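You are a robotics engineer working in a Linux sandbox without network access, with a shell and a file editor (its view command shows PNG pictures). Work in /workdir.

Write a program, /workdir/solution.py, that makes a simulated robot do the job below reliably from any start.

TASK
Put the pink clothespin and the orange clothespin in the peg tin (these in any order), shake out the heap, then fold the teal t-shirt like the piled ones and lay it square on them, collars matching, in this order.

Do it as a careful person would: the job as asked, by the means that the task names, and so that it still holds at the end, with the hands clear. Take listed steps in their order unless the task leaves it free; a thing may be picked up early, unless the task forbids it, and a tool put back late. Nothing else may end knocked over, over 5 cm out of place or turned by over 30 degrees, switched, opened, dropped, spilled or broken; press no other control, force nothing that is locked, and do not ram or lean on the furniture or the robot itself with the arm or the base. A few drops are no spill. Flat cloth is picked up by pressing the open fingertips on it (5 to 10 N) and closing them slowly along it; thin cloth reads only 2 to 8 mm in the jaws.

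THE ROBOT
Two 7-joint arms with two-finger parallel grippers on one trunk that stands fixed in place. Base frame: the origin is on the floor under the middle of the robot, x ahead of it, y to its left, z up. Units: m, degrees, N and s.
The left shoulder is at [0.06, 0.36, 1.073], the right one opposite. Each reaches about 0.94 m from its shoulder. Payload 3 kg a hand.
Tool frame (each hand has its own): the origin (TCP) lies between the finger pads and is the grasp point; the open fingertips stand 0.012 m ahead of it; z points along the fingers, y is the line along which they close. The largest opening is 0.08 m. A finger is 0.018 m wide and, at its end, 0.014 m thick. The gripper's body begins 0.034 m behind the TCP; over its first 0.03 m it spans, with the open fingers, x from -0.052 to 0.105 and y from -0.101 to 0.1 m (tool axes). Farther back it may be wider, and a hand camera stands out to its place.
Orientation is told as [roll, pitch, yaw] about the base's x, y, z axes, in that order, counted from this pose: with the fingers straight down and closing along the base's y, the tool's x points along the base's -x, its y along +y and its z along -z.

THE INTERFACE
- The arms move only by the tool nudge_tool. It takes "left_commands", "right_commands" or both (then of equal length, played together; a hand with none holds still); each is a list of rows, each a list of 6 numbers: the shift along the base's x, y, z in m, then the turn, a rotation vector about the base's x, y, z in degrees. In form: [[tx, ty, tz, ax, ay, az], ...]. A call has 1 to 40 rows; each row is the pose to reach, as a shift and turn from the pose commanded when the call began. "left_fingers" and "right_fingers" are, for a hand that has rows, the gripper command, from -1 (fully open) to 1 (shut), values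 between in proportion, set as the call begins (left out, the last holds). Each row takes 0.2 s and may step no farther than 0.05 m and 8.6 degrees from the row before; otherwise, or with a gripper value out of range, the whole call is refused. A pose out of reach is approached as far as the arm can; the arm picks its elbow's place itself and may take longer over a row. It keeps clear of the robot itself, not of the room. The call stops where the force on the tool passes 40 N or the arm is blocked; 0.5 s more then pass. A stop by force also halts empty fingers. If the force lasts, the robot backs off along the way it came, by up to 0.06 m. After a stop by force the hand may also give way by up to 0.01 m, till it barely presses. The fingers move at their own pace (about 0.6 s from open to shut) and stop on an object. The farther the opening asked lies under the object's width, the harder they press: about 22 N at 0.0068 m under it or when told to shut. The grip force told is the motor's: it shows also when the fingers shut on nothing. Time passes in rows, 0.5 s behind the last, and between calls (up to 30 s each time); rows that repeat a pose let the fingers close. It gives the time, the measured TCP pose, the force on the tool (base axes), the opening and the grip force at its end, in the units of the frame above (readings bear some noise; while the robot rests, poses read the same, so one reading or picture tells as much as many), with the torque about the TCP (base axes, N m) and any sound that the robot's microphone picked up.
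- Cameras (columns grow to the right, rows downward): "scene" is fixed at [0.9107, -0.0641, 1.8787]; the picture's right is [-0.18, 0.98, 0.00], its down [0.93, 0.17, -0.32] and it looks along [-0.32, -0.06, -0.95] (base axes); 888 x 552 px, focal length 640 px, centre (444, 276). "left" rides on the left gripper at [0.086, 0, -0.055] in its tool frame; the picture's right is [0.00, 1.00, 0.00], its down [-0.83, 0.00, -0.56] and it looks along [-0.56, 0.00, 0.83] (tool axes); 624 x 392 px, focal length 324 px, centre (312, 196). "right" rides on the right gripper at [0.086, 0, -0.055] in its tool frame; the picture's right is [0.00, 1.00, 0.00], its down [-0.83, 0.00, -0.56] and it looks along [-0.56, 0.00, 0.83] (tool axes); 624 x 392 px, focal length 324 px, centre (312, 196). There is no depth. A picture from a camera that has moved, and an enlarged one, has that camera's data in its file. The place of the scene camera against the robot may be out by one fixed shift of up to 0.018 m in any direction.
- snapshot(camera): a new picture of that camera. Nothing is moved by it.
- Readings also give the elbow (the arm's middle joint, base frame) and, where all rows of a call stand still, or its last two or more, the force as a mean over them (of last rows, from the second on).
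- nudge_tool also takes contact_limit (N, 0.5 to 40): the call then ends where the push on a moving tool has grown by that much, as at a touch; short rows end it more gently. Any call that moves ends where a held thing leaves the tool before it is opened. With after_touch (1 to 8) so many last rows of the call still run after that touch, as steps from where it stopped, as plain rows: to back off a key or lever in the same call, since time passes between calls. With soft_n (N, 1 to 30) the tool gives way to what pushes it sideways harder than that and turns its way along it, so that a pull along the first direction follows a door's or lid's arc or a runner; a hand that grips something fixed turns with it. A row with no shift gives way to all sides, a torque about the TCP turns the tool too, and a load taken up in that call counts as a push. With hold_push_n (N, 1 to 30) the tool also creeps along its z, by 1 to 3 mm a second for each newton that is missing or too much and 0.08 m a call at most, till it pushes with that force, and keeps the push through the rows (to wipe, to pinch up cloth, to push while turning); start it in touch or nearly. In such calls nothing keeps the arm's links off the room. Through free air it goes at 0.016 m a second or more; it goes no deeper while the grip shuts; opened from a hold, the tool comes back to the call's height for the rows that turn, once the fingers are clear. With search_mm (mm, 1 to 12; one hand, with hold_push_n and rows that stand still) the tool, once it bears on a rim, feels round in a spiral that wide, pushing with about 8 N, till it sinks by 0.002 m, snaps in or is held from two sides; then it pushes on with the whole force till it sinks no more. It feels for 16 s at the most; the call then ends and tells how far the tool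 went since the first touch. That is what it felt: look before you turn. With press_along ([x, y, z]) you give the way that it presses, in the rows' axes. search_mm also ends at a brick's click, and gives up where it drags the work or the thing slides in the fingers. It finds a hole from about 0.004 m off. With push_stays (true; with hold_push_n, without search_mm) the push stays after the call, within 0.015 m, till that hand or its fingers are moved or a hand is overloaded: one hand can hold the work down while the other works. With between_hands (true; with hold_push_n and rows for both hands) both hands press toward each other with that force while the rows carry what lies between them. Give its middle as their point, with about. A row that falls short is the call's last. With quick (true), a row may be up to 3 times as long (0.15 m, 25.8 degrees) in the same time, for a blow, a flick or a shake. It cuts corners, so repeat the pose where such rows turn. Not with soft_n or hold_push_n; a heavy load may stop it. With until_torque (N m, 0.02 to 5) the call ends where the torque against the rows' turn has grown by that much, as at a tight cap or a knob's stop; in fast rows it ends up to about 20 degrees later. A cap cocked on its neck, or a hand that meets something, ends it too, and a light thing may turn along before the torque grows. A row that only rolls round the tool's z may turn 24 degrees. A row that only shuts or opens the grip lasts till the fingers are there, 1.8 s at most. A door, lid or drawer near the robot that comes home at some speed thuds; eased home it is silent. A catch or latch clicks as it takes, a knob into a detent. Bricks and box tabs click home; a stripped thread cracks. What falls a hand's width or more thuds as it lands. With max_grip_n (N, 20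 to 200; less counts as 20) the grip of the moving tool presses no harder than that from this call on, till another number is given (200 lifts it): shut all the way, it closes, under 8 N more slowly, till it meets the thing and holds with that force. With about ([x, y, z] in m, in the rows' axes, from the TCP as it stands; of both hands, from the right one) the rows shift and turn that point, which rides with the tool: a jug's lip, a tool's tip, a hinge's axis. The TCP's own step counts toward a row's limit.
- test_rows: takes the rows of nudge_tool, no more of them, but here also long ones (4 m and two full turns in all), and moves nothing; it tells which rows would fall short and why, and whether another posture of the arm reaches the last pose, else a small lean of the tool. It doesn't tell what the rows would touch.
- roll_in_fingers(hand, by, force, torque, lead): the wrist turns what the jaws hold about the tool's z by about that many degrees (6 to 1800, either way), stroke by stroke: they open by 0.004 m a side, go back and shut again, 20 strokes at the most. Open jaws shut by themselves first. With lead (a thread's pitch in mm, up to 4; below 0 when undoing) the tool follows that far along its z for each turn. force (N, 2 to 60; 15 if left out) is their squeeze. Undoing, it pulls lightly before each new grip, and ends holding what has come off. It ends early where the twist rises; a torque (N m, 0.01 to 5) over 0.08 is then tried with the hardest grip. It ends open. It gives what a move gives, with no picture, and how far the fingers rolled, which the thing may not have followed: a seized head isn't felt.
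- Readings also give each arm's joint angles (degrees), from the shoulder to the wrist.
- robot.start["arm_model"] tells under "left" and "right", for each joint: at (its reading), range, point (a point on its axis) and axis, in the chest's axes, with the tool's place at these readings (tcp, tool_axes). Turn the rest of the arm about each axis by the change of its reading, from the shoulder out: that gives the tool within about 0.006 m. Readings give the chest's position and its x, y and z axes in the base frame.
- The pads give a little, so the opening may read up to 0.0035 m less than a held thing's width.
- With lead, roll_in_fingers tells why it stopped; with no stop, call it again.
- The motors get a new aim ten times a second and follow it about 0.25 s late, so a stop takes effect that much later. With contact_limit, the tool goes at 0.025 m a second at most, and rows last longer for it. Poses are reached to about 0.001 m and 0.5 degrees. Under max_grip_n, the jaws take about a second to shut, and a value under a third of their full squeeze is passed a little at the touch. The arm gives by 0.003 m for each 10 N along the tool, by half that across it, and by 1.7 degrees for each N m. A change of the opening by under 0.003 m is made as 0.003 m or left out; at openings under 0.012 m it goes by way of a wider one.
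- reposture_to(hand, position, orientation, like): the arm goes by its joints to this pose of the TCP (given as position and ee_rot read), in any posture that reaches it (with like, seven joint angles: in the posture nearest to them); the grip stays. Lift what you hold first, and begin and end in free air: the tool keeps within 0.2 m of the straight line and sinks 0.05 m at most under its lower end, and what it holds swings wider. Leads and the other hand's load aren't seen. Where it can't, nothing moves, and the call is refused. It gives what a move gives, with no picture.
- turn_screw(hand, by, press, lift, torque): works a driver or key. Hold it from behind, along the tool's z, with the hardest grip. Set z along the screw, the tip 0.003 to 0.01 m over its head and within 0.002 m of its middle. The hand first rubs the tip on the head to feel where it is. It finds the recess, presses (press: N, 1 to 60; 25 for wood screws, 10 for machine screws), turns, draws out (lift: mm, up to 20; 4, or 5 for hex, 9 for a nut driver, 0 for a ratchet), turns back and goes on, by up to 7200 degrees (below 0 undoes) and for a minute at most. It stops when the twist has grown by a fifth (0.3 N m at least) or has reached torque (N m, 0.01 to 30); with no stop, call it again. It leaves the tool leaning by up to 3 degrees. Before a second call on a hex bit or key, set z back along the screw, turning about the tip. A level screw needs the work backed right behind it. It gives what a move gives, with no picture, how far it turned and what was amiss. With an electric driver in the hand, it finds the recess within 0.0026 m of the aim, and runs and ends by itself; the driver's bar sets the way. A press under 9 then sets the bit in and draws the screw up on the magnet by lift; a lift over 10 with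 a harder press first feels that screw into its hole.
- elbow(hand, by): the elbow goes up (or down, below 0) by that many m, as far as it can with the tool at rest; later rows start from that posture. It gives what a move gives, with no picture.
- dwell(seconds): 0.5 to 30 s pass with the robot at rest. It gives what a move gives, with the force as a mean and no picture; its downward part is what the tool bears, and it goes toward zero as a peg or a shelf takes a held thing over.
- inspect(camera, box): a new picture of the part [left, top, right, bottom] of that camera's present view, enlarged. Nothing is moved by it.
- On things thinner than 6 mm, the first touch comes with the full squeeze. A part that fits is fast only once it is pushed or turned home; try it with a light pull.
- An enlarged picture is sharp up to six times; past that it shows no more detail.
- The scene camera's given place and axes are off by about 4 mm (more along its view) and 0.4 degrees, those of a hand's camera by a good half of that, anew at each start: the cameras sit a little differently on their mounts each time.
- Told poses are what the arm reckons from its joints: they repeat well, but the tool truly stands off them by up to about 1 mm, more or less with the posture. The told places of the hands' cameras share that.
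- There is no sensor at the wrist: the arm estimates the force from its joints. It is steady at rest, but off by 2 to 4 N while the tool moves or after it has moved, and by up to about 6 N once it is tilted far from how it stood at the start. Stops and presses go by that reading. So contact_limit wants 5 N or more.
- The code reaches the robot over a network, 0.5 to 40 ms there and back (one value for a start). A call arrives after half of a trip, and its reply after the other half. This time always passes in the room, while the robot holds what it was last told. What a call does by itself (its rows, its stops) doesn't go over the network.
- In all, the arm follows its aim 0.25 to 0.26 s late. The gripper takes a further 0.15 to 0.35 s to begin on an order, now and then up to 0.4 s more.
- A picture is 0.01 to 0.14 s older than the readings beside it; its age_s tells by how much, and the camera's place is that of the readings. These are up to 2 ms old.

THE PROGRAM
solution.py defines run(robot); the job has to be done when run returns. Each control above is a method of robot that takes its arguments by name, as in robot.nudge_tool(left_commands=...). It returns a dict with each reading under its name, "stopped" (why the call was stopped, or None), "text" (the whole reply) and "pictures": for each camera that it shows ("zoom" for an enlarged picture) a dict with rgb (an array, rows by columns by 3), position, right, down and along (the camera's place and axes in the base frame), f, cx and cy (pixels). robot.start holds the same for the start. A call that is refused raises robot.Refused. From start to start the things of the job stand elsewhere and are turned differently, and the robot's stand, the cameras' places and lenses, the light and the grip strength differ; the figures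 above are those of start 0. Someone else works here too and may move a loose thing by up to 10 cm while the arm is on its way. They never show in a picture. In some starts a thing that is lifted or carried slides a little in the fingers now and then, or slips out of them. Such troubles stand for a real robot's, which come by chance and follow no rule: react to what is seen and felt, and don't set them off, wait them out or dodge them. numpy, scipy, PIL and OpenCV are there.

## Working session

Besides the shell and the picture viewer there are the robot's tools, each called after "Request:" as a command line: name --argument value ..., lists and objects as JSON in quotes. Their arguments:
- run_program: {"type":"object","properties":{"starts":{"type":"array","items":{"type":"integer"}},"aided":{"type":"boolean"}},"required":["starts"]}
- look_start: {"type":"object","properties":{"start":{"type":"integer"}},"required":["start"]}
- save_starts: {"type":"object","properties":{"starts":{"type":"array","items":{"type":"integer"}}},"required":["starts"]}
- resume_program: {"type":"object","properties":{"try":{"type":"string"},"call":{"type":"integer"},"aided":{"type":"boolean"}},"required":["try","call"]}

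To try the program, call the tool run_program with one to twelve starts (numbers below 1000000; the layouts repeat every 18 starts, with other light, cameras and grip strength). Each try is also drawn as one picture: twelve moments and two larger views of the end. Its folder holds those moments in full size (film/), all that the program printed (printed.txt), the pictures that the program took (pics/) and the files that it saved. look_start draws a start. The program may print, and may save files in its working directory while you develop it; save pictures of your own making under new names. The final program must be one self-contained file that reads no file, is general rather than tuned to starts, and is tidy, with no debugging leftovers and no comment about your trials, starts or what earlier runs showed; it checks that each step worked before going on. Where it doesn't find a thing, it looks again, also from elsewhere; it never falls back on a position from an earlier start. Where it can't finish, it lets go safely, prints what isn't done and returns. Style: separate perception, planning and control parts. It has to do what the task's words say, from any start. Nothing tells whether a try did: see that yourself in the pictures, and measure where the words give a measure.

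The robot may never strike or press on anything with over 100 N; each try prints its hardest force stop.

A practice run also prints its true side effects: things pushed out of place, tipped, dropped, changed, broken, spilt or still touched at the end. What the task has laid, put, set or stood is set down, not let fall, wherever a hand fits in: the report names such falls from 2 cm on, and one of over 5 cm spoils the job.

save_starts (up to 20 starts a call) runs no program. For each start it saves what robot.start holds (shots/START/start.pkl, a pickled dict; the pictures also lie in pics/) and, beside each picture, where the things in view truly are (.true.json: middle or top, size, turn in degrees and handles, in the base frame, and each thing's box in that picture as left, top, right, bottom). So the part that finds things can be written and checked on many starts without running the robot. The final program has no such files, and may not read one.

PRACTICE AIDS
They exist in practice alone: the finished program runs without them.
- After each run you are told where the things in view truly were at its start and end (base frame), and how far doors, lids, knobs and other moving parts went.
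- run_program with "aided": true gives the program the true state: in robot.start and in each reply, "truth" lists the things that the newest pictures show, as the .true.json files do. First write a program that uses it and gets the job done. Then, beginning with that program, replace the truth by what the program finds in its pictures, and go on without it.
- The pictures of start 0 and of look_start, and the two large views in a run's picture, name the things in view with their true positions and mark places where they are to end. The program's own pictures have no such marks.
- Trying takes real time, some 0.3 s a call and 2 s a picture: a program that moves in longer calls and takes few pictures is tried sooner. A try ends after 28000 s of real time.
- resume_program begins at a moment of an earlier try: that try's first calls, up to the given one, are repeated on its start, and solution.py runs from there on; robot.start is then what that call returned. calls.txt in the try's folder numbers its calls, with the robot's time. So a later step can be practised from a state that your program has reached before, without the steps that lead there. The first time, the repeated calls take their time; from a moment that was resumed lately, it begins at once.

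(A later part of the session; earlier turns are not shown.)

```bash
cd /workdir && ls && cat ctl.py common.py see.py exp.py
```

```text
chain.py
clear.py
common.py
ctl.py
exp.py
exp_fold.py
exp_swing.py
exp_t.py
kin.py
lg.py
lib.py
mock.py
mont.py
opt.py
pics
runs
see.py
shots
solution.py
start0
t.py
tmp
tv.py
import numpy as np, time
def print(*a):
    with open("log.txt","a") as f: f.write(" ".join(map(str,a))+"\n")
from scipy.spatial.transform import Rotation as Rot, Slerp
R0=np.diag([-1.,1.,-1.])
def rpy(r=0,p=0,y=0): return Rot.from_euler('xyz',[r,p,y],degrees=True).as_matrix()@R0
def frame(z,x):
    z=np.array(z,float); z/=np.linalg.norm(z); x=np.array(x,float); x=x-z*(x@z); x/=np.linalg.norm(x)
    return np.stack([x,np.cross(z,x),z],1)
def fing(gap): return float(np.clip(1-gap/0.04,-1,1))
class Ctl:
    def __init__(s,robot):
        s.r=robot; s.last=robot.start; s.cmd={}; s.t0=time.time()
        for h in ('left','right'): s.sync(h)
    def pos(s,h): return np.array(s.last[h+'_position'])
    def rot(s,h): return rpy(*s.last[h+'_ee_rot'])
    def gap(s,h): return s.last[h+'_finger_gap']
    def force(s,h): return np.array(s.last[h+'_wrist_force'])
    def sync(s,h): s.cmd[h]=(s.pos(h),s.rot(h))
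    def log(s,tag=''):
        L=s.last
        print(f"[{L['time']:.1f}s rt{time.time()-s.t0:.0f}] {tag} stop={L['stopped']}")
        for h in ('left','right'):
            print('    ',h[0],L[h+'_position'],L[h+'_ee_rot'],'F',L[h+'_wrist_force'],'gap',L[h+'_finger_gap'],'q',L[h+'_joint angles'])
    def rows(s,poses,fingers=None,tag='',**kw):
        """poses: hand -> list of (p,R), equal lengths"""
        k=3 if kw.get('quick') else 1
        fine={h:[] for h in poses}; cur=dict(s.cmd)
        for i in range(len(next(iter(poses.values())))):
            m=1
            for h in poses:
                p,R=poses[h][i]; a=np.linalg.norm(Rot.from_matrix(R@cur[h][1].T).as_rotvec(degrees=True))
                m=max(m,int(np.ceil(np.linalg.norm(p-cur[h][0])/(0.0497*k))),int(np.ceil(a/(8.55*k))))
            if m>1: print('   split row',i,m)
            for h in poses:
                p,R=poses[h][i]; p0,Ra=cur[h]; rv=Rot.from_matrix(R@Ra.T).as_rotvec()
                fine[h]+=[(p0+(p-p0)*j/m,Rot.from_rotvec(rv*j/m).as_matrix()@Ra) for j in range(1,m+1)]; cur[h]=(p,R)
        poses=fine
        n=len(next(iter(poses.values())))
        for a in range(0,n,40):
            args=dict(kw)
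            for h,ps in poses.items():
                p0,Ra=s.cmd[h]
                args[h+'_commands']=[list(map(float,np.r_[p-p0,Rot.from_matrix(R@Ra.T).as_rotvec(degrees=True)])) for p,R in ps[a:a+40]]
                if fingers and h in fingers and a==0: args[h+'_fingers']=float(fingers[h])
            s.last=s.r.nudge_tool(**args)
            for h,ps in poses.items():
                p,R=ps[a:a+40][-1]
                if s.last['stopped'] or np.linalg.norm(p-s.pos(h))>0.006 or 'hold_push_n' in kw: s.sync(h)
                else: s.cmd[h]=(np.array(p,float),R)
            if s.last['stopped']: break
        s.log(tag)
        return s.last
    def path(s,way,step=0.045,turn=8.0,hold=0,**kw):
        """way: hand -> list of waypoints (p,R); p or R may be None"""
        poses={h:[] for h in way}; cur={h:s.cmd[h] for h in way}
        for k in range(len(next(iter(way.values())))):
            seg={}; n=1
            for h in way:
                p,R=way[h][k]; p0,Ra=cur[h]
                p=p0 if p is None else np.array(p,float); R=Ra if R is None else R
                rv=Rot.from_matrix(R@Ra.T).as_rotvec()
                n=max(n,int(np.ceil(np.linalg.norm(p-p0)/step-1e-6)),int(np.ceil(np.degrees(np.linalg.norm(rv))/turn-1e-6)))
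                seg[h]=(p0,Ra,p,rv); cur[h]=(p,R)
            for h,(p0,Ra,p,rv) in seg.items():
                poses[h]+=[(p0+(p-p0)*i/n,Rot.from_rotvec(rv*i/n).as_matrix()@Ra) for i in range(1,n+1)]
        for h in way: poses[h]+=[poses[h][-1]]*hold
        return s.rows(poses,**kw)
    def move(s,h,p=None,R=None,f=None,**kw):
        return s.path({h:[(p,R)]},fingers=None if f is None else {h:f},**kw)
    def move2(s,pl=None,Rl=None,pr=None,Rr=None,f=None,**kw):
        return s.path({'left':[(pl,Rl)],'right':[(pr,Rr)]},fingers=None if f is None else {'left':f,'right':f},**kw)
    def jump(s,h,p,R,like):
        s.last=s.r.reposture_to(hand=h,position=list(map(float,p)),orientation=list(map(float,Rot.from_matrix(R@R0).as_euler('xyz',degrees=True))),like=list(map(float,like)))
        s.sync(h); s.log('jump')
    def snap(s,c):
        r=s.r.snapshot(camera=c); return r['pictures'][c]
    def truth(s,name):
        for t in s.last.get('truth',[]):
            if t['name']==name: return t
def shirt(c,cam='scene'):
    r=c.r.snapshot(camera=cam)
    t=[x for x in r.get('truth',[]) if x['name']=='teal t-shirt']
    if not t:
        t=[x for x in c.r.snapshot(camera='scene').get('truth',[]) if x['name']=='teal t-shirt']
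    t=t[0]; print('   SHIRT',t['own_corners'],t['neck'],t['lies_open'],t['corners'],t['top_z']); return np.array(t['own_corners']+[t['neck']])
SH={'left':np.array([0.06,0.36]),'right':np.array([0.06,-0.36])}
def lean(h,p,yaw,tilt):
    d=np.array(p[:2])-SH[h]; d/=np.linalg.norm(d)
    return Rot.from_rotvec(np.radians(tilt)*np.array([d[1],-d[0],0])).as_matrix()@rpy(0,0,yaw)
def fwd(yaw,tilt): return Rot.from_euler('y',-tilt,degrees=True).as_matrix()@rpy(0,0,yaw)
def need(h,p):
    return float(np.interp(np.linalg.norm(np.array(p[:2])-SH[h]),[0.785,0.83,0.86,0.875],[0,15,30,45]))
def pinch(c,h,p,yaw,gap=0.045,z=0.75):
    R=lean(h,p,yaw,need(h,p))
    c.path({h:[([p[0],p[1],z+0.13],R),([p[0],p[1],z+0.035],R)]},fingers={h:fing(gap)},tag='above')
    c.move(h,[p[0],p[1],z+0.008],contact_limit=6,tag='touch')
    c.move(h,f=1,tag='close')
def pinch2(c,P,yaw,gap=0.03):
    R={h:lean(h,P[h],yaw[h],need(h,P[h])) for h in P}
    c.path({h:[(np.array(P[h])+[0,0,0.13],R[h]),(np.array(P[h])+[0,0,0.035],R[h])] for h in P},fingers={h:fing(gap) for h in P},tag='above')
    for h in P: c.move(h,np.array(P[h])+[0,0,0.006],contact_limit=6,tag='touch')
    c.path({h:[(None,None)] for h in P},fingers={h:1 for h in P},tag='close')
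STARTX={0.5046:0,0.6081:1,0.5667:2,0.6719:3,0.3334:4,0.4792:5,0.4814:6,0.4078:7,0.5684:8,0.4058:9,0.4815:10,0.3344:11,0.4837:12,0.4057:13,0.524:14,0.5711:15,0.4077:16,0.6441:17}
def view(c,y=-0.13):
    c.move2([0.52,y+0.2,1.3],rpy(0,10,0),[0.52,y-0.2,1.3],rpy(0,10,0),tag='view',step=0.1,turn=20,quick=True,hold=1)
    c.snap('left'); c.snap('right'); return shirt(c)
def auto(h,p,yaw,least=0,reach=0.695):
    r=np.linalg.norm(np.array(p[:2])-SH[h]); dz=p[2]-1.073
    t=np.radians(np.arange(least,95,1.0))
    d=np.hypot(r-0.207*np.sin(t)-0.088*np.cos(t),dz+0.207*np.cos(t)-0.088*np.sin(t))
    ok=np.nonzero(d<=max(reach,d.min()+0.004))[0][0]
    return lean(h,p,yaw,np.degrees(t[ok]))
def soft(h,p,yaw):
    r=np.linalg.norm(np.array(p[:2])-SH[h])
    return lean(h,p,yaw,float(np.clip(50+100*(r-0.7)+100*max(p[2]-1.45,-0.35),15,85)))
import cv2
X0,X1,Y0,Y1,RES=0.45,1.25,-0.70,0.45,0.002
GX,GY=np.meshgrid(np.arange(X1,X0,-RES),np.arange(Y1,Y0,-RES),indexing='ij')
def project(p,X):
    d=np.asarray(X,float)-np.array(p['position']); z=d@np.array(p['along'])
    return np.stack([p['cx']+p['f']*(d@np.array(p['right']))/z,p['cy']+p['f']*(d@np.array(p['down']))/z],-1)
def top(p,z):
    uv=project(p,np.stack([GX,GY,np.zeros_like(GX)+z],-1)).astype(np.float32)-0.5
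    return cv2.remap(np.ascontiguousarray(p['rgb']),uv[...,0],uv[...,1],cv2.INTER_LINEAR)
def teal(rgb):
    r,g,b=np.moveaxis(cv2.GaussianBlur(rgb,(0,0),0.8).astype(np.float32),-1,0)
    return (np.minimum(g,b)-r)/(g+b+20)>0.07
def cloth(p,z):
    m=teal(top(p,z)).astype(np.uint8); n,lab,st,_=cv2.connectedComponentsWithStats(m)
    return lab==1+np.argmax(st[1:,4])
def pin2(c,P,R,gap=0.03,seq=False):
    W={h:[(np.array(P[h])+[0,0,0.10],R[h]),(np.array(P[h])+[0,0,0.032],R[h])] for h in P}
    if seq:
        for h in P: c.path({h:W[h]},fingers={h:fing(gap)},tag='above')
    else: c.path(W,fingers={h:fing(gap) for h in P},tag='above')
    assert not c.last['stopped']
    todo=list(P)
    for k in range(3):
        c.rows({h:[c.cmd[h]]*7 for h in todo},hold_push_n=8,tag='press')
        c.rows({h:[c.cmd[h]] for h in todo},fingers={h:1 for h in todo},hold_push_n=8,tag='close')
        todo=[h for h in todo if c.gap(h)<0.001]
        if not todo: return
        gap+=0.015
        c.path({h:[(np.array(P[h])+[0.006*(k+1)*(1 if h=='left' else -1),0,0.032],R[h])] for h in todo},fingers={h:fing(gap) for h in todo},hold=2,tag='again')
    assert 0
def tl(yaw,t): return rpy(0,0,yaw)@Rot.from_euler('y',t,degrees=True).as_matrix()

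def pair(l,phi,d,a,b,yl=-90,yr=90):
    l=np.array(l,float); r=l+d*np.array([np.sin(np.radians(phi)),-np.cos(np.radians(phi)),0])
    return (l,lean('left',l,phi+yl,a)),(r,lean('right',r,phi+yr,b))
def run(robot):
    c=Ctl(robot)
    l,r=c.pos('left'),c.pos('right')
    c.move2([0.525,l[1]+0.005,0.775],None,[0.51,r[1]+0.012,0.80],None,tag='lower')
    c.move2(f=fing(0.035),tag='open')
    c.move2([0.48,l[1],0.88],None,[0.47,r[1],0.91],None,tag='up')
    K=shirt(c)
    n=K[4][:2]; hem=K[1][:2]-[0.22,0.012]; v=(n-hem)/np.linalg.norm(n-hem); u=np.array([-v[1],v[0]]); m=n-0.346*v
    P={'left':np.r_[m+0.143*u,0.75],'right':np.r_[m-0.14*u,0.75]}; print(P); R={'left':tl(-15,-18),'right':tl(175,15)}
    c.jump('left',[0.5,0.1,0.95],R['left'],[35,20,0,115,-15,35,45])
    c.jump('right',P['right']+[0,0,0.13],R['right'],[-3,55,30,65,-35,45,-150])
    c.move('left',P['left']+[-0.03,0.1,0.1])
    pin2(c,P,R,0.04,True); shirt(c)
    d=P['right'][0]-P['left'][0]
    def play(L,tag,**k):
        w=[pair(l,phi,d,a,b,**Y) for l,phi,a,b in L]; W={'left':[a[0] for a in w],'right':[a[1] for a in w]}
        c.path(W,tag=tag,**k); return shirt(c)
    l=P['left']; Y={}
    play([([l[0]-0.01,l[1]+0.04,0.9],80,20,20),([l[0],l[1]+0.12,1.19],55,25,25)],'lift')
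    play([([0.72,-0.02,1.19],15,40,30),([0.86,-0.03,1.16],0,60,45)],'rotate',hold=3)
    K=play([([0.85,-0.03,1.12],0,60,45),([0.62,-0.03,0.9],0,30,15),([0.47,-0.03,0.79],0,20,10)],'lay',step=0.04)
    c.move('right',f=fing(0.05),tag='open')
    c.move('right',c.pos('right')+[-0.03,-0.03,0.12])
    c.jump('right',[0.76,-0.08,1.05],rpy(0,0,90),[-3,35,30,85,-35,65,-60]); c.snap('right'); K=shirt(c)
    p=np.array([K[4][0]-0.03,K[4][1]+0.143,0.75]); print('shoulder',p)
    c.move('right',p+[0,0,0.14],lean('right',p,90,0)); c.snap('right')
    pin2(c,{'right':p},{'right':rpy(0,0,90)},0.06); c.snap('right'); shirt(c)
    d=np.linalg.norm((c.pos('right')-c.pos('left'))[:2]); print('d',d)
    Y=dict(yl=-150,yr=20)
    play([([0.48,0.0,0.92],80,20,15),([0.56,0.07,1.27],50,20,20)],'lift')
    Y=dict(yl=-90,yr=90)
    play([([0.70,0.14,1.28],15,35,35),([0.85,0.15,1.27],0,50,50)],'rotate',hold=2); c.snap('left'); c.snap('right')
    X=0.87; g=lambda s,h,t:([X-s,0.15,0.75+h],0,t,t)
    play([g(0.015,0.5,50),g(0.175,0.34,30),g(0.305,0.32,15)],'out',step=0.035)
    play([g(0.28,0.30,15),g(0.025,0.05,25),g(0,0.028,25)],'back',step=0.035)
    c.move2(f=fing(0.035),tag='open')
    play([g(0,0.14,30)],'up')
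    view(c,0)
```

```bash
cd /workdir && cat mock.py kin.py clear.py lib.py lg.py mont.py tv.py; ls runs
```

```text
import sys,runpy,numpy as np,pickle,os
from kin import *
from ctl import R0
class Refused(Exception): pass
class Mock:
    Refused=Refused
    def __init__(s,n=7,q=None,K=None):
        s.start=pickle.load(open(f'/workdir/shots/{n}/start.pkl','rb')); s.t=0
        s.q={h:np.array(q[h] if q else s.start[h+'_joint angles'],float) for h in ('left','right')}
        s.cmd={h:fk(h,s.q[h]) for h in s.q}; s.gap={h:0.08 for h in s.q}
        K=K or [[0.51,-0.47,0.79],[0.94,-0.45,0.75],[1.13,0.06,0.75],[0.52,0.06,0.72],[0.70,0.18,0.75]]
        s.truth=[{'name':'teal t-shirt','own_corners':K[:4],'neck':K[4],'lies_open':1,'corners':[],'top_z':0,'centre':[0.73,0,0.79]}]
        s.start['truth']=s.truth
        if q: s.start.update(s.reply())
    def reply(s):
        if s.t>20: s.truth[0]['neck']=[0.82,-0.17,0.75]
        d=dict(s.start); d.update(time=s.t,stopped=None,truth=s.truth)
        for h in s.q:
            P,T=fk(h,s.q[h]); d[h+'_position']=list(P.round(4)); d[h+'_ee_rot']=list(Rot.from_matrix(T@R0).as_euler('xyz',degrees=True)); d[h+'_joint angles']=list(s.q[h].round()); d[h+'_finger_gap']=s.gap[h]
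        return d
    def snapshot(s,camera): return s.reply()
    def reposture_to(s,hand,position,orientation,like=None):
        R=rpy(*orientation); q,e,a=ik(hand,position,R,like if like is not None else s.q[hand],200)
        if e>0.002: print('reposture fails',hand,position)
        s.q[hand]=q; s.cmd[hand]=(np.array(position,float),R); s.t+=2; return s.reply()
    def dwell(s,seconds): s.t+=seconds; return s.reply()
    def nudge_tool(s,quick=False,**a):
        k=3 if quick else 1; s.n=getattr(s,'n',0)+1
        for h in s.q:
            if h+'_commands' not in a: continue
            rows=np.array(a[h+'_commands']); assert 1<=len(rows)<=40
            if h+'_fingers' in a: s.gap[h]=max(0.003,(1-a[h+'_fingers'])*0.04)
            p0,Ra=s.cmd[h]; prev=np.zeros(6); worst=0; dq=0
            for r in rows:
                assert np.linalg.norm(r[:3]-prev[:3])<=0.05*k+1e-9
                assert (Rot.from_rotvec(r[3:],degrees=True)*Rot.from_rotvec(prev[3:],degrees=True).inv()).magnitude()<=np.radians(8.6*k)
                prev=r; s.cmd[h]=(p0+r[:3],Rot.from_rotvec(r[3:],degrees=True).as_matrix()@Ra)
                q,e,an=ik(h,*s.cmd[h],s.q[h]); dq=max(dq,np.abs(q-s.q[h]).max()); s.q[h]=q; worst=max(worst,e)
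            if worst>0.002 or dq>25: print('call',s.n,h,'short %.3f'%worst,'dq %.0f'%dq,s.cmd[h][0].round(3),s.q[h].round())
        s.t+=0.5+0.2*len(rows); return s.reply()
if __name__=='__main__':
    q=eval(sys.argv[2]) if len(sys.argv)>2 else None
    m=Mock(int(sys.argv[1]),q and {'left':q[0],'right':q[1]})
    os.chdir('/workdir/tmp'); open('log.txt','w')
    runpy.run_path('/workdir/solution.py')['run'](m); print('time',m.t); os.system('grep split log.txt')
import numpy as np, pickle
from scipy.spatial.transform import Rotation as Rot
from scipy.optimize import least_squares
from ctl import rpy, frame
M=pickle.load(open('/workdir/shots/0/start.pkl','rb'))['arm_model']
CH=np.array([0,0,1.073])
def rod(a,t):
    K=np.array([[0,-a[2],a[1]],[a[2],0,-a[0]],[-a[1],a[0],0]]); return np.eye(3)+np.sin(t)*K+(1-np.cos(t))*K@K
def fk(h,q,full=False):
    m=M[h]; R=np.eye(3); t=np.zeros(3); pts=[]; axs=[]
    for i in range(7):
        a=np.array(m['axis'][i]); a/=np.linalg.norm(a); p=np.array(m['point'][i])
        pts.append(R@p+t+CH); axs.append(R@a)
        Ri=rod(a,np.radians(q[i]-m['at'][i])); t=t+R@(p-Ri@p); R=R@Ri
    P=R@np.array(m['tcp'])+t+CH; T=R@np.array(m['tool_axes']).T
    return (P,T,np.array(pts),np.array(axs)) if full else (P,T)
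def ik(h,p,R,q0=None,it=60):
    m=M[h]; q=np.array(m['at'] if q0 is None else q0,float); lo,hi=np.array(m['range']).T
    for _ in range(it):
        P,T,pts,axs=fk(h,q,True)
        e=np.r_[np.array(p)-P,0.3*Rot.from_matrix(R@T.T).as_rotvec()]
        if np.linalg.norm(e)<2e-4: break
        J=np.vstack([np.cross(axs,P-pts).T,0.3*axs.T])
        free=np.ones(7,bool)
        for _ in range(2):
            Jf=J*free; dq=np.degrees(Jf.T@np.linalg.solve(Jf@Jf.T+1e-4*np.eye(6),e))
            free&=~(((q>=hi-1e-6)&(dq>0))|((q<=lo+1e-6)&(dq<0)))
        dq*=min(1,10/max(1e-9,np.abs(dq).max()))
        q=np.clip(q+dq,lo,hi)
    return q,np.linalg.norm(e[:3]),np.degrees(np.linalg.norm(e[3:])/0.3)
def follow(h,way,q0=None,verbose=True):
    q=np.array(M[h]['at'] if q0 is None else q0,float)
    for p,R in way:
        P,T=fk(h,q); rv=Rot.from_matrix(R@T.T).as_rotvec(); worst=0
        for i in range(1,11):
            q,e,a=ik(h,P+(np.array(p)-P)*i/10,Rot.from_rotvec(rv*i/10).as_matrix()@T,q); worst=max(worst,e)
        if verbose: print(h,np.round(p,2),'q',np.round(q),'err %.3f %.1f worst %.3f'%(e,a,worst))
    return q
def ik3(h,p,R,q3=0,yaw=None):
    """posture with joint 3 held"""
    sh=np.array([0.06,0.36 if h=='left' else -0.36]); az=-np.degrees(np.arctan2(*(np.array(p[:2])-sh)[::-1]))
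    best=None
    for q7 in (-150,-60,30,100):
        def f(x):
            P,T=fk(h,np.insert(x,2,q3)); return np.r_[P-p,0.3*Rot.from_matrix(R@T.T).as_rotvec()]
        lo,hi=np.delete(np.array(M[h]['range']),2,0).T
        r=least_squares(f,np.clip([az,20,100,0,50,q7],lo+1,hi-1),bounds=(lo,hi))
        k=r.cost*1e6+abs(r.x[3])/100
        if best is None or k<best[0]: best=(k,np.insert(r.x,2,q3))
    return best[1]
from kin import *
def segs(h,q):
    P,T,pts,axs=fk(h,q,True)
    return [pts[1],pts[3],pts[5],pts[6],P-0.10*T[:,2],P]
def clearance(ql,qr):
    def dense(S): return np.array([a+(b-a)*t for a,b in zip(S,S[1:]) for t in np.linspace(0,1,8)])
    A,B=dense(segs('left',ql)),dense(segs('right',qr)); D=np.linalg.norm(A[:,None]-B[None],axis=2); i,j=np.unravel_index(D.argmin(),D.shape)
    return round(D.min(),3),i//8,j//8
import numpy as np, cv2, json, pickle
def loadpic(path):
    p=json.load(open(path.replace('.png','.json')))
    p={k:(np.array(v) if isinstance(v,list) else v) for k,v in p.items()}
    p['rgb']=cv2.imread(path)[:,:,::-1].copy()
    return p
def project(p,X):
    d=np.asarray(X,float)-p['position']
    z=d@p['along']
    return np.stack([p['cx']+p['f']*(d@p['right'])/z,p['cy']+p['f']*(d@p['down'])/z],-1)
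def ortho(p,z=0.75,x=(0.4,1.45),y=(-0.75,0.6),res=0.002):
    # top view: up = +x, left = +y
    xs=np.arange(x[1],x[0],-res); ys=np.arange(y[1],y[0],-res)
    X,Y=np.meshgrid(xs,ys,indexing='ij')
    uv=project(p,np.stack([X,Y,np.full_like(X,z)],-1)).astype(np.float32)-0.5
    return cv2.remap(p['rgb'],uv[...,0],uv[...,1],cv2.INTER_CUBIC)
def grid(im,x=(0.4,1.45),y=(-0.75,0.6),res=0.002,step=0.1):
    im=np.ascontiguousarray(im)
    for v in np.arange(np.ceil(x[0]/step)*step,x[1],step):
        r=int((x[1]-v)/res); im[min(r,im.shape[0]-1),::4]=255; cv2.putText(im,f'{v:.1f}',(0,r),0,0.4,(255,255,0),1)
    for v in np.arange(np.ceil(y[0]/step)*step,y[1],step):
        c=int((y[1]-v)/res); im[::4,min(c,im.shape[1]-1)]=255; cv2.putText(im,f'{v:.1f}',(c,12),0,0.4,(255,255,0),1)
    return im
def save(path,rgb): cv2.imwrite(path,np.ascontiguousarray(rgb[:,:,::-1]))
import sys,re
for d in sys.argv[1:]:
    L=open(d+'/log.txt').read().split('\n'); print('==',d); out=[]
    for i,l in enumerate(L):
        if l.startswith('['):
            m=re.match(r'\[(.*?)s rt(\d+)\] (.*?) ?stop=(.*)',l); g=[re.search(r'gap (\S+)',L[i+k]).group(1) for k in (1,2)]
            st='' if m.group(4)=='None' or 'changed by as much' in m.group(4) else ' !!'+m.group(4)[:110]
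            out.append(f"{m.group(1)} {m.group(3)} {float(g[0])*1000:.1f}/{float(g[1])*1000:.1f}{st}")
        elif 'SHIRT' in l and '-s' in sys.argv[0:1]: out.append(l)
    print('; '.join(out), 'rt',m.group(2))
import sys,cv2,numpy as np,glob
def mont(paths,cols=3,w=600,out='tmp/a.jpg'):
    ims=[]
    for p in paths:
        im=cv2.imread(p) if isinstance(p,str) else p
        im=cv2.resize(im,(w,int(w*im.shape[0]/im.shape[1])),interpolation=cv2.INTER_AREA if w<im.shape[1] else cv2.INTER_CUBIC)
        if isinstance(p,str): cv2.putText(im,p.replace('runs/','').replace('pics/','').replace('.png',''),(3,14),0,0.45,(0,255,255),1)
        ims.append(im)
    h=max(i.shape[0] for i in ims); ims=[np.pad(i,((0,h-i.shape[0]),(0,0),(0,0))) for i in ims]
    while len(ims)%cols: ims.append(ims[0]*0)
    cv2.imwrite(out,np.vstack([np.hstack(ims[i:i+cols]) for i in range(0,len(ims),cols)]),[1,88])
if __name__=='__main__':
    mont([p for a in sys.argv[3:] for p in sorted(glob.glob(a))],int(sys.argv[1]),int(sys.argv[2]))
import sys,glob
from lib import *
from mont import mont
z=float(sys.argv[1]); ims=[]
for a in sys.argv[3:]:
  for f in sorted(glob.glob(a)):
    p=loadpic(f); im=grid(ortho(p,z,(0.45,1.2),(-0.68,0.42),0.0015),(0.45,1.2),(-0.68,0.42),0.0015)
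    cv2.putText(im,f.replace('runs/','').replace('pics/',''),(40,im.shape[0]-8),0,0.5,(255,255,0),1); ims.append(im[:,:,::-1].copy())
mont(ims,int(sys.argv[2]),ims[0].shape[1])
002_start3
003_start7
004_start11
004_start7
005_start1
005_start11
005_start17
005_start3
005_start5
005_start7
006_start0
006_start1
006_start11
006_start17
006_start2
006_start3
006_start4
006_start7
007_start7
008_start7
009_start7
010_start7
011_start7
012_start7
013_start7
014_start7
```

View /workdir/start0/pics/000_scene.png

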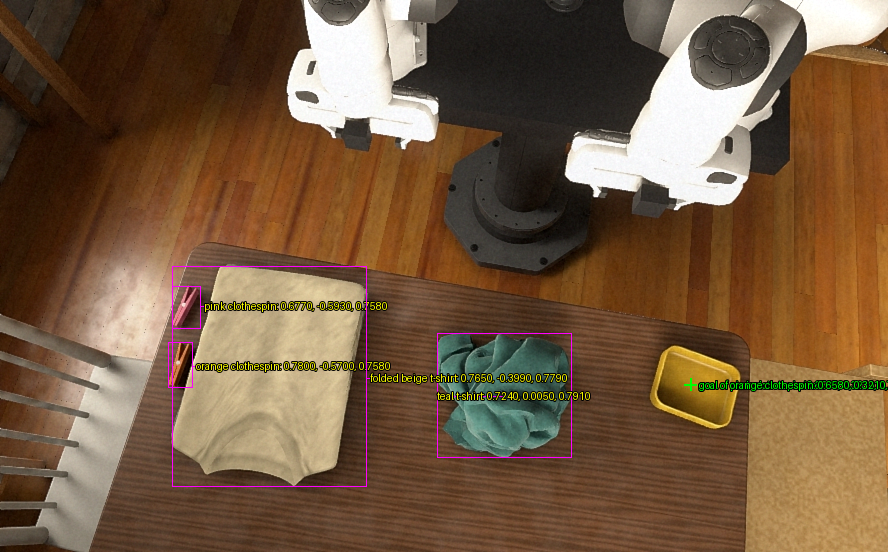

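```bash
cd /workdir && cat exp_swing.py; cat shots/7/*scene*.true.json shots/7/pics/*scene*.true.json 2>/dev/null | head -c 4000; cat runs/008_start7/calls.txt | head -60
```

```text
def pin2(c,P,R,gap=0.03,seq=False):
    W={h:[(np.array(P[h])+[0,0,0.10],R[h]),(np.array(P[h])+[0,0,0.032],R[h])] for h in P}
    if seq:
        for h in P: c.path({h:W[h]},fingers={h:fing(gap)},tag='above')
    else: c.path(W,fingers={h:fing(gap) for h in P},tag='above')
    assert not c.last['stopped']
    todo=list(P)
    for k in range(3):
        c.rows({h:[c.cmd[h]]*7 for h in todo},hold_push_n=8,tag='press'); print(c.last['text'][:400])
        c.rows({h:[c.cmd[h]] for h in todo},fingers={h:1 for h in todo},hold_push_n=8,tag='close')
        todo=[h for h in todo if c.gap(h)<0.001]
        if not todo: return
        gap+=0.015
        c.path({h:[(np.array(P[h])+[0.006*(k+1)*(1 if h=='left' else -1),0,0.032],R[h])] for h in todo},fingers={h:fing(gap) for h in todo},hold=2,tag='again')
    assert 0
def tl(yaw,t): return rpy(0,0,yaw)@Rot.from_euler('y',t,degrees=True).as_matrix()
def sidefold(c):
    l,r=c.pos('left'),c.pos('right')
    c.move2([0.565,l[1],0.775],None,[0.58,r[1],0.812],None,tag='lower')
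    c.move2(f=fing(0.035),tag='open')
    c.move2([0.55,l[1],0.88],None,[0.56,r[1],0.91],None,tag='up')
    K=shirt(c)
    hem=(K[0]+K[1])[:2]/2; n=K[4][:2]; v=(n-hem)/np.linalg.norm(n-hem); u=np.array([-v[1],v[0]])
    P={'left':np.r_[n+0.143*u-0.04*v,0.75],'right':np.r_[hem+0.143*u+0.012*v,0.789]}; print(P)
    pin2(c,P,{'left':rpy(0,0,-90),'right':rpy(0,0,90)})
    yl,yr=P['left'][1]+0.005,P['right'][1]+0.005
    def both(x,h,dz=0.008):
        a=np.array([x,yl,0.75+h]); b=np.array([x,yr,0.75+dz+h]); return (a,soft('left',a,-90)),(b,soft('right',b,90))
    def goto(*L,hold=0,**k):
        c.path({'left':[both(*w)[0] for w in L],'right':[both(*w)[1] for w in L]},hold=hold,tag='goto',**k)
    goto((0.66,0.15,0.035),(0.70,0.35),(0.60,0.53))
    a,b=both(0.60,0.53)
    c.move2(a[0]+[0,0.04,0],None,b[0]-[0,0.04,0],None,contact_limit=5,tag='taut')
    d=c.pos('left')[1]-c.pos('right')[1]-0.022; yr=yl-d; print('d',d)
    goto((0.60,0.50),(0.76,0.34),(0.89,0.32),step=0.035); shirt(c)
    goto((0.865,0.30),(0.61,0.05,0.03),(0.585,0.025,0.037),step=0.035); shirt(c)
    c.move2(f=fing(0.035),tag='open')
    goto((0.56,0.12))
    return view(c)
def pair(l,phi,d,a,b):
    l=np.array(l,float); r=l+d*np.array([np.sin(np.radians(phi)),-np.cos(np.radians(phi)),0])
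    return (l,lean('left',l,phi-90,a)),(r,lean('right',r,phi+90,b))
def run(robot):
    c=Ctl(robot)
    K=sidefold(c)
    yc=K[4][1]+0.015-0.375
    xs=GX[cloth(c.snap('left'),0.76)&(abs(GY-yc)<0.01)] if hasattr(robot,'inspect') else np.array([0.58,0.86])
    xn,xf=xs.min(),min(xs.max(),0.88); print('cross',yc,xn,xf)
    P={'left':[xn+0.018,yc,0.75],'right':[xf-0.018,yc,0.75]}; R={'left':tl(-15,-18),'right':tl(175,15)}
    c.jump('right',[xf-0.018,yc,0.88],R['right'],[-3,55,25,65,-35,45,-150])
    c.jump('left',[xn-0.01,yc+0.1,0.88],R['left'],[45,40,0,95,-15,35,45])
    pin2(c,P,R,0.035,True); shirt(c)
    d=P['right'][0]-P['left'][0]
    def play(L,tag,path=True,**k):
        w=[pair(l,phi,d,a,b) for l,phi,a,b in L]; W={'left':[a[0] for a in w],'right':[a[1] for a in w]}
        (c.path(W,tag=tag,**k) if path else c.rows(W,tag=tag,**k)); shirt(c)
    l=P['left']
    play([([l[0],yc+0.01,0.95],85,20,20),([l[0],yc+0.05,1.19],70,25,25)],'lift')
    play([([0.52,-0.12,1.20],30,20,15),([0.39,-0.12,1.20],-11,10,0)],'rotate',hold=3)
    sw=lambda x,z,a,b:([x,-0.2-(x-0.8)*0.2,z],-11,a,b)
    play([sw(0.53,1.2,25,10),sw(0.67,1.2,45,25),sw(0.78,1.2,65,40),sw(0.797,1.215,70,45),sw(0.797,1.08,62,40),sw(0.77,0.95,50,30)],'swing',False,quick=True)
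    play([([0.66,-0.24,0.87],-3,38,20),([0.585,-0.262,0.815],2,22,10)],'drag',step=0.035)
    c.move2(f=fing(0.035),tag='open')
    play([([0.55,-0.262,0.9],2,25,10)],'up')
    view(c,-0.25)
{"time_s": 0.0, "things": [{"name": "pink clothespin", "centre": [0.642, -0.59, 0.758], "size": [0.018, 0.076, 0.016], "yaw": -80.0, "tilt": 0, "foot_top_z": [0.75, 0.766], "box": [495, 455, 528, 473]}, {"name": "peg tin inside", "top": [0.639, 0.294, 0.754], "size": [0.124, 0.104], "yaw": -74.0}, {"name": "orange clothespin", "centre": [0.75, -0.579, 0.758], "size": [0.018, 0.076, 0.016], "yaw": -81.0, "tilt": 0, "foot_top_z": [0.75, 0.766], "box": [539, 441, 571, 459]}, {"name": "teal t-shirt", "centre": [0.724, 0.005, 0.791], "corners": [[0.789, 0.09, 0.808], [0.624, 0.069, 0.758], [0.649, -0.124, 0.759], [0.827, -0.066, 0.759]], "top_z": 0.881, "own_corners": [[0.629, -0.008, 0.759], [0.732, 0.027, 0.751], [0.638, -0.102, 0.758], [0.649, 0.069, 0.751]], "lies_open": 0.12, "neck": [0.83, -0.029, 0.754], "box": [448, 167, 541, 271]}, {"name": "folded beige t-shirt", "centre": [0.762, -0.393, 0.779], "size": [0.286, 0.372, 0.02], "yaw": -88.0, "tilt": 0, "foot_top_z": [0.77, 0.789], "box": [461, 300, 626, 446]}, {"name": "folded grey t-shirt", "centre": [0.769, -0.4, 0.759], "size": [0.286, 0.372, 0.02], "yaw": -91.0, "tilt": 0, "foot_top_z": [0.746, 0.772], "box": [461, 329, 614, 443]}]}1 2.1 s nudge_tool
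2 4.8 s nudge_tool
3 6.8 s nudge_tool
4 8.9 s nudge_tool
5 13.3 s nudge_tool
6 15.1 s nudge_tool
7 17.3 s nudge_tool
8 17.3 s snapshot
9 21.1 s nudge_tool
10 22.4 s nudge_tool
11 23.9 s nudge_tool
12 24.0 s snapshot
13 29.1 s nudge_tool
14 29.2 s snapshot
15 33.5 s nudge_tool
16 33.5 s snapshot
17 35.6 s nudge_tool
18 39.5 s nudge_tool
19 39.6 s snapshot
20 41.9 s nudge_tool
21 43.7 s nudge_tool
22 49.2 s nudge_tool
23 52.8 s nudge_tool
24 54.5 s nudge_tool
25 57.0 s nudge_tool
26 57.1 s snapshot
27 59.4 s nudge_tool
28 59.4 s snapshot
29 61.3 s nudge_tool
30 61.4 s snapshot
31 66.3 s nudge_tool
32 66.3 s snapshot
33 68.6 s nudge_tool
34 68.6 s snapshot
35 70.4 s nudge_tool
36 70.4 s snapshot
37 75.4 s nudge_tool
38 75.4 s snapshot
39 77.9 s nudge_tool
40 77.9 s snapshot
41 79.7 s nudge_tool
42 79.7 s snapshot
43 80.8 s nudge_tool
44 82.7 s nudge_tool
45 85.5 s nudge_tool
46 85.5 s snapshot
47 85.5 s snapshot
48 85.6 s snapshot
```

```bash
cd /workdir && sed -i 's/(\[0.56,0.07,1.27\],50,20,20)/([0.54,0.05,1.27],50,20,45)/' exp.py && cat ctl.py common.py see.py exp.py > solution.py && python3 mock.py 7 '[[56.7,32.1,-23.7,129.4,59.0,10.4,-109.5],[-18.6,19.2,4.3,143.6,-12.2,2.4,-92.9]]'
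```

```text
call 13 right short 0.000 dq 40 [ 0.44  -0.343  0.91 ] [ -26.  -16.   34.  165.   26.   20. -106.]
call 18 right short 0.071 dq 24 [ 0.785 -0.155  1.27 ] [ 12.  61.  93.   6. -91.  82. -52.]
call 19 right short 0.113 dq 8 [ 0.793 -0.186  1.237] [  8.  66.  97.   6. -91.  68. -77.]
call 20 right short 0.275 dq 7 [ 0.465 -0.192  1.024] [ 20.  67.  91.   6. -91. 126. -63.]
call 21 right short 0.433 dq 204 [ 0.64  -0.274  0.669] [   4.   99.    3.    6. -164.  -33.   81.]
call 22 right short 0.190 dq 0 [ 0.64  -0.274  0.669] [   4.   99.    3.    6. -164.  -33.   81.]
call 23 right short 0.173 dq 5 [ 0.689 -0.2    0.839] [   4.   99.   17.    6. -164.  -33.   69.]
call 24 right short 0.566 dq 50 [ 0.39  -0.216  1.397] [   0.   59.   24.    6. -164.  -33.  119.]
time 48.400000000000006
```

Request:
resume_program --try "runs/008_start7" --call 36 --aided true

```text
start 7: the program ran to its end; ended at 132 s after 47 calls; force stops 0; side effects: none; picture: runs/015_start7/film.png
truly, at the start (base frame, m): pink clothespin middle [0.642, -0.59, 0.758], turned -80.0 degrees; peg tin inside top [0.639, 0.294, 0.754], turned -74.0 degrees; orange clothespin middle [0.75, -0.579, 0.758], turned -81.0 degrees; teal t-shirt middle [0.724, 0.005, 0.791], its own corners (two of the hem, then the upper outer ends) [[0.629, -0.008, 0.759], [0.732, 0.027, 0.751], [0.638, -0.102, 0.758], [0.649, 0.069, 0.751]], the middle of its top edge [0.83, -0.029, 0.754], 12% lying open; folded beige t-shirt middle [0.762, -0.393, 0.779], turned -88.0 degrees; folded grey t-shirt middle [0.769, -0.4, 0.759], turned -91.0 degrees
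truly, at the end (base frame, m): pink clothespin middle [0.642, -0.59, 0.758], turned -80.0 degrees; peg tin inside top [0.639, 0.294, 0.754], turned -74.0 degrees; orange clothespin middle [0.75, -0.579, 0.758], turned -81.0 degrees; teal t-shirt middle [0.746, 0.045, 0.766], its own corners (two of the hem, then the upper outer ends) [[0.63, 0.218, 0.755], [0.848, 0.096, 0.752], [0.799, -0.052, 0.751], [0.737, -0.091, 0.759]], the middle of its top edge [0.753, -0.187, 0.752], 31% lying open
```

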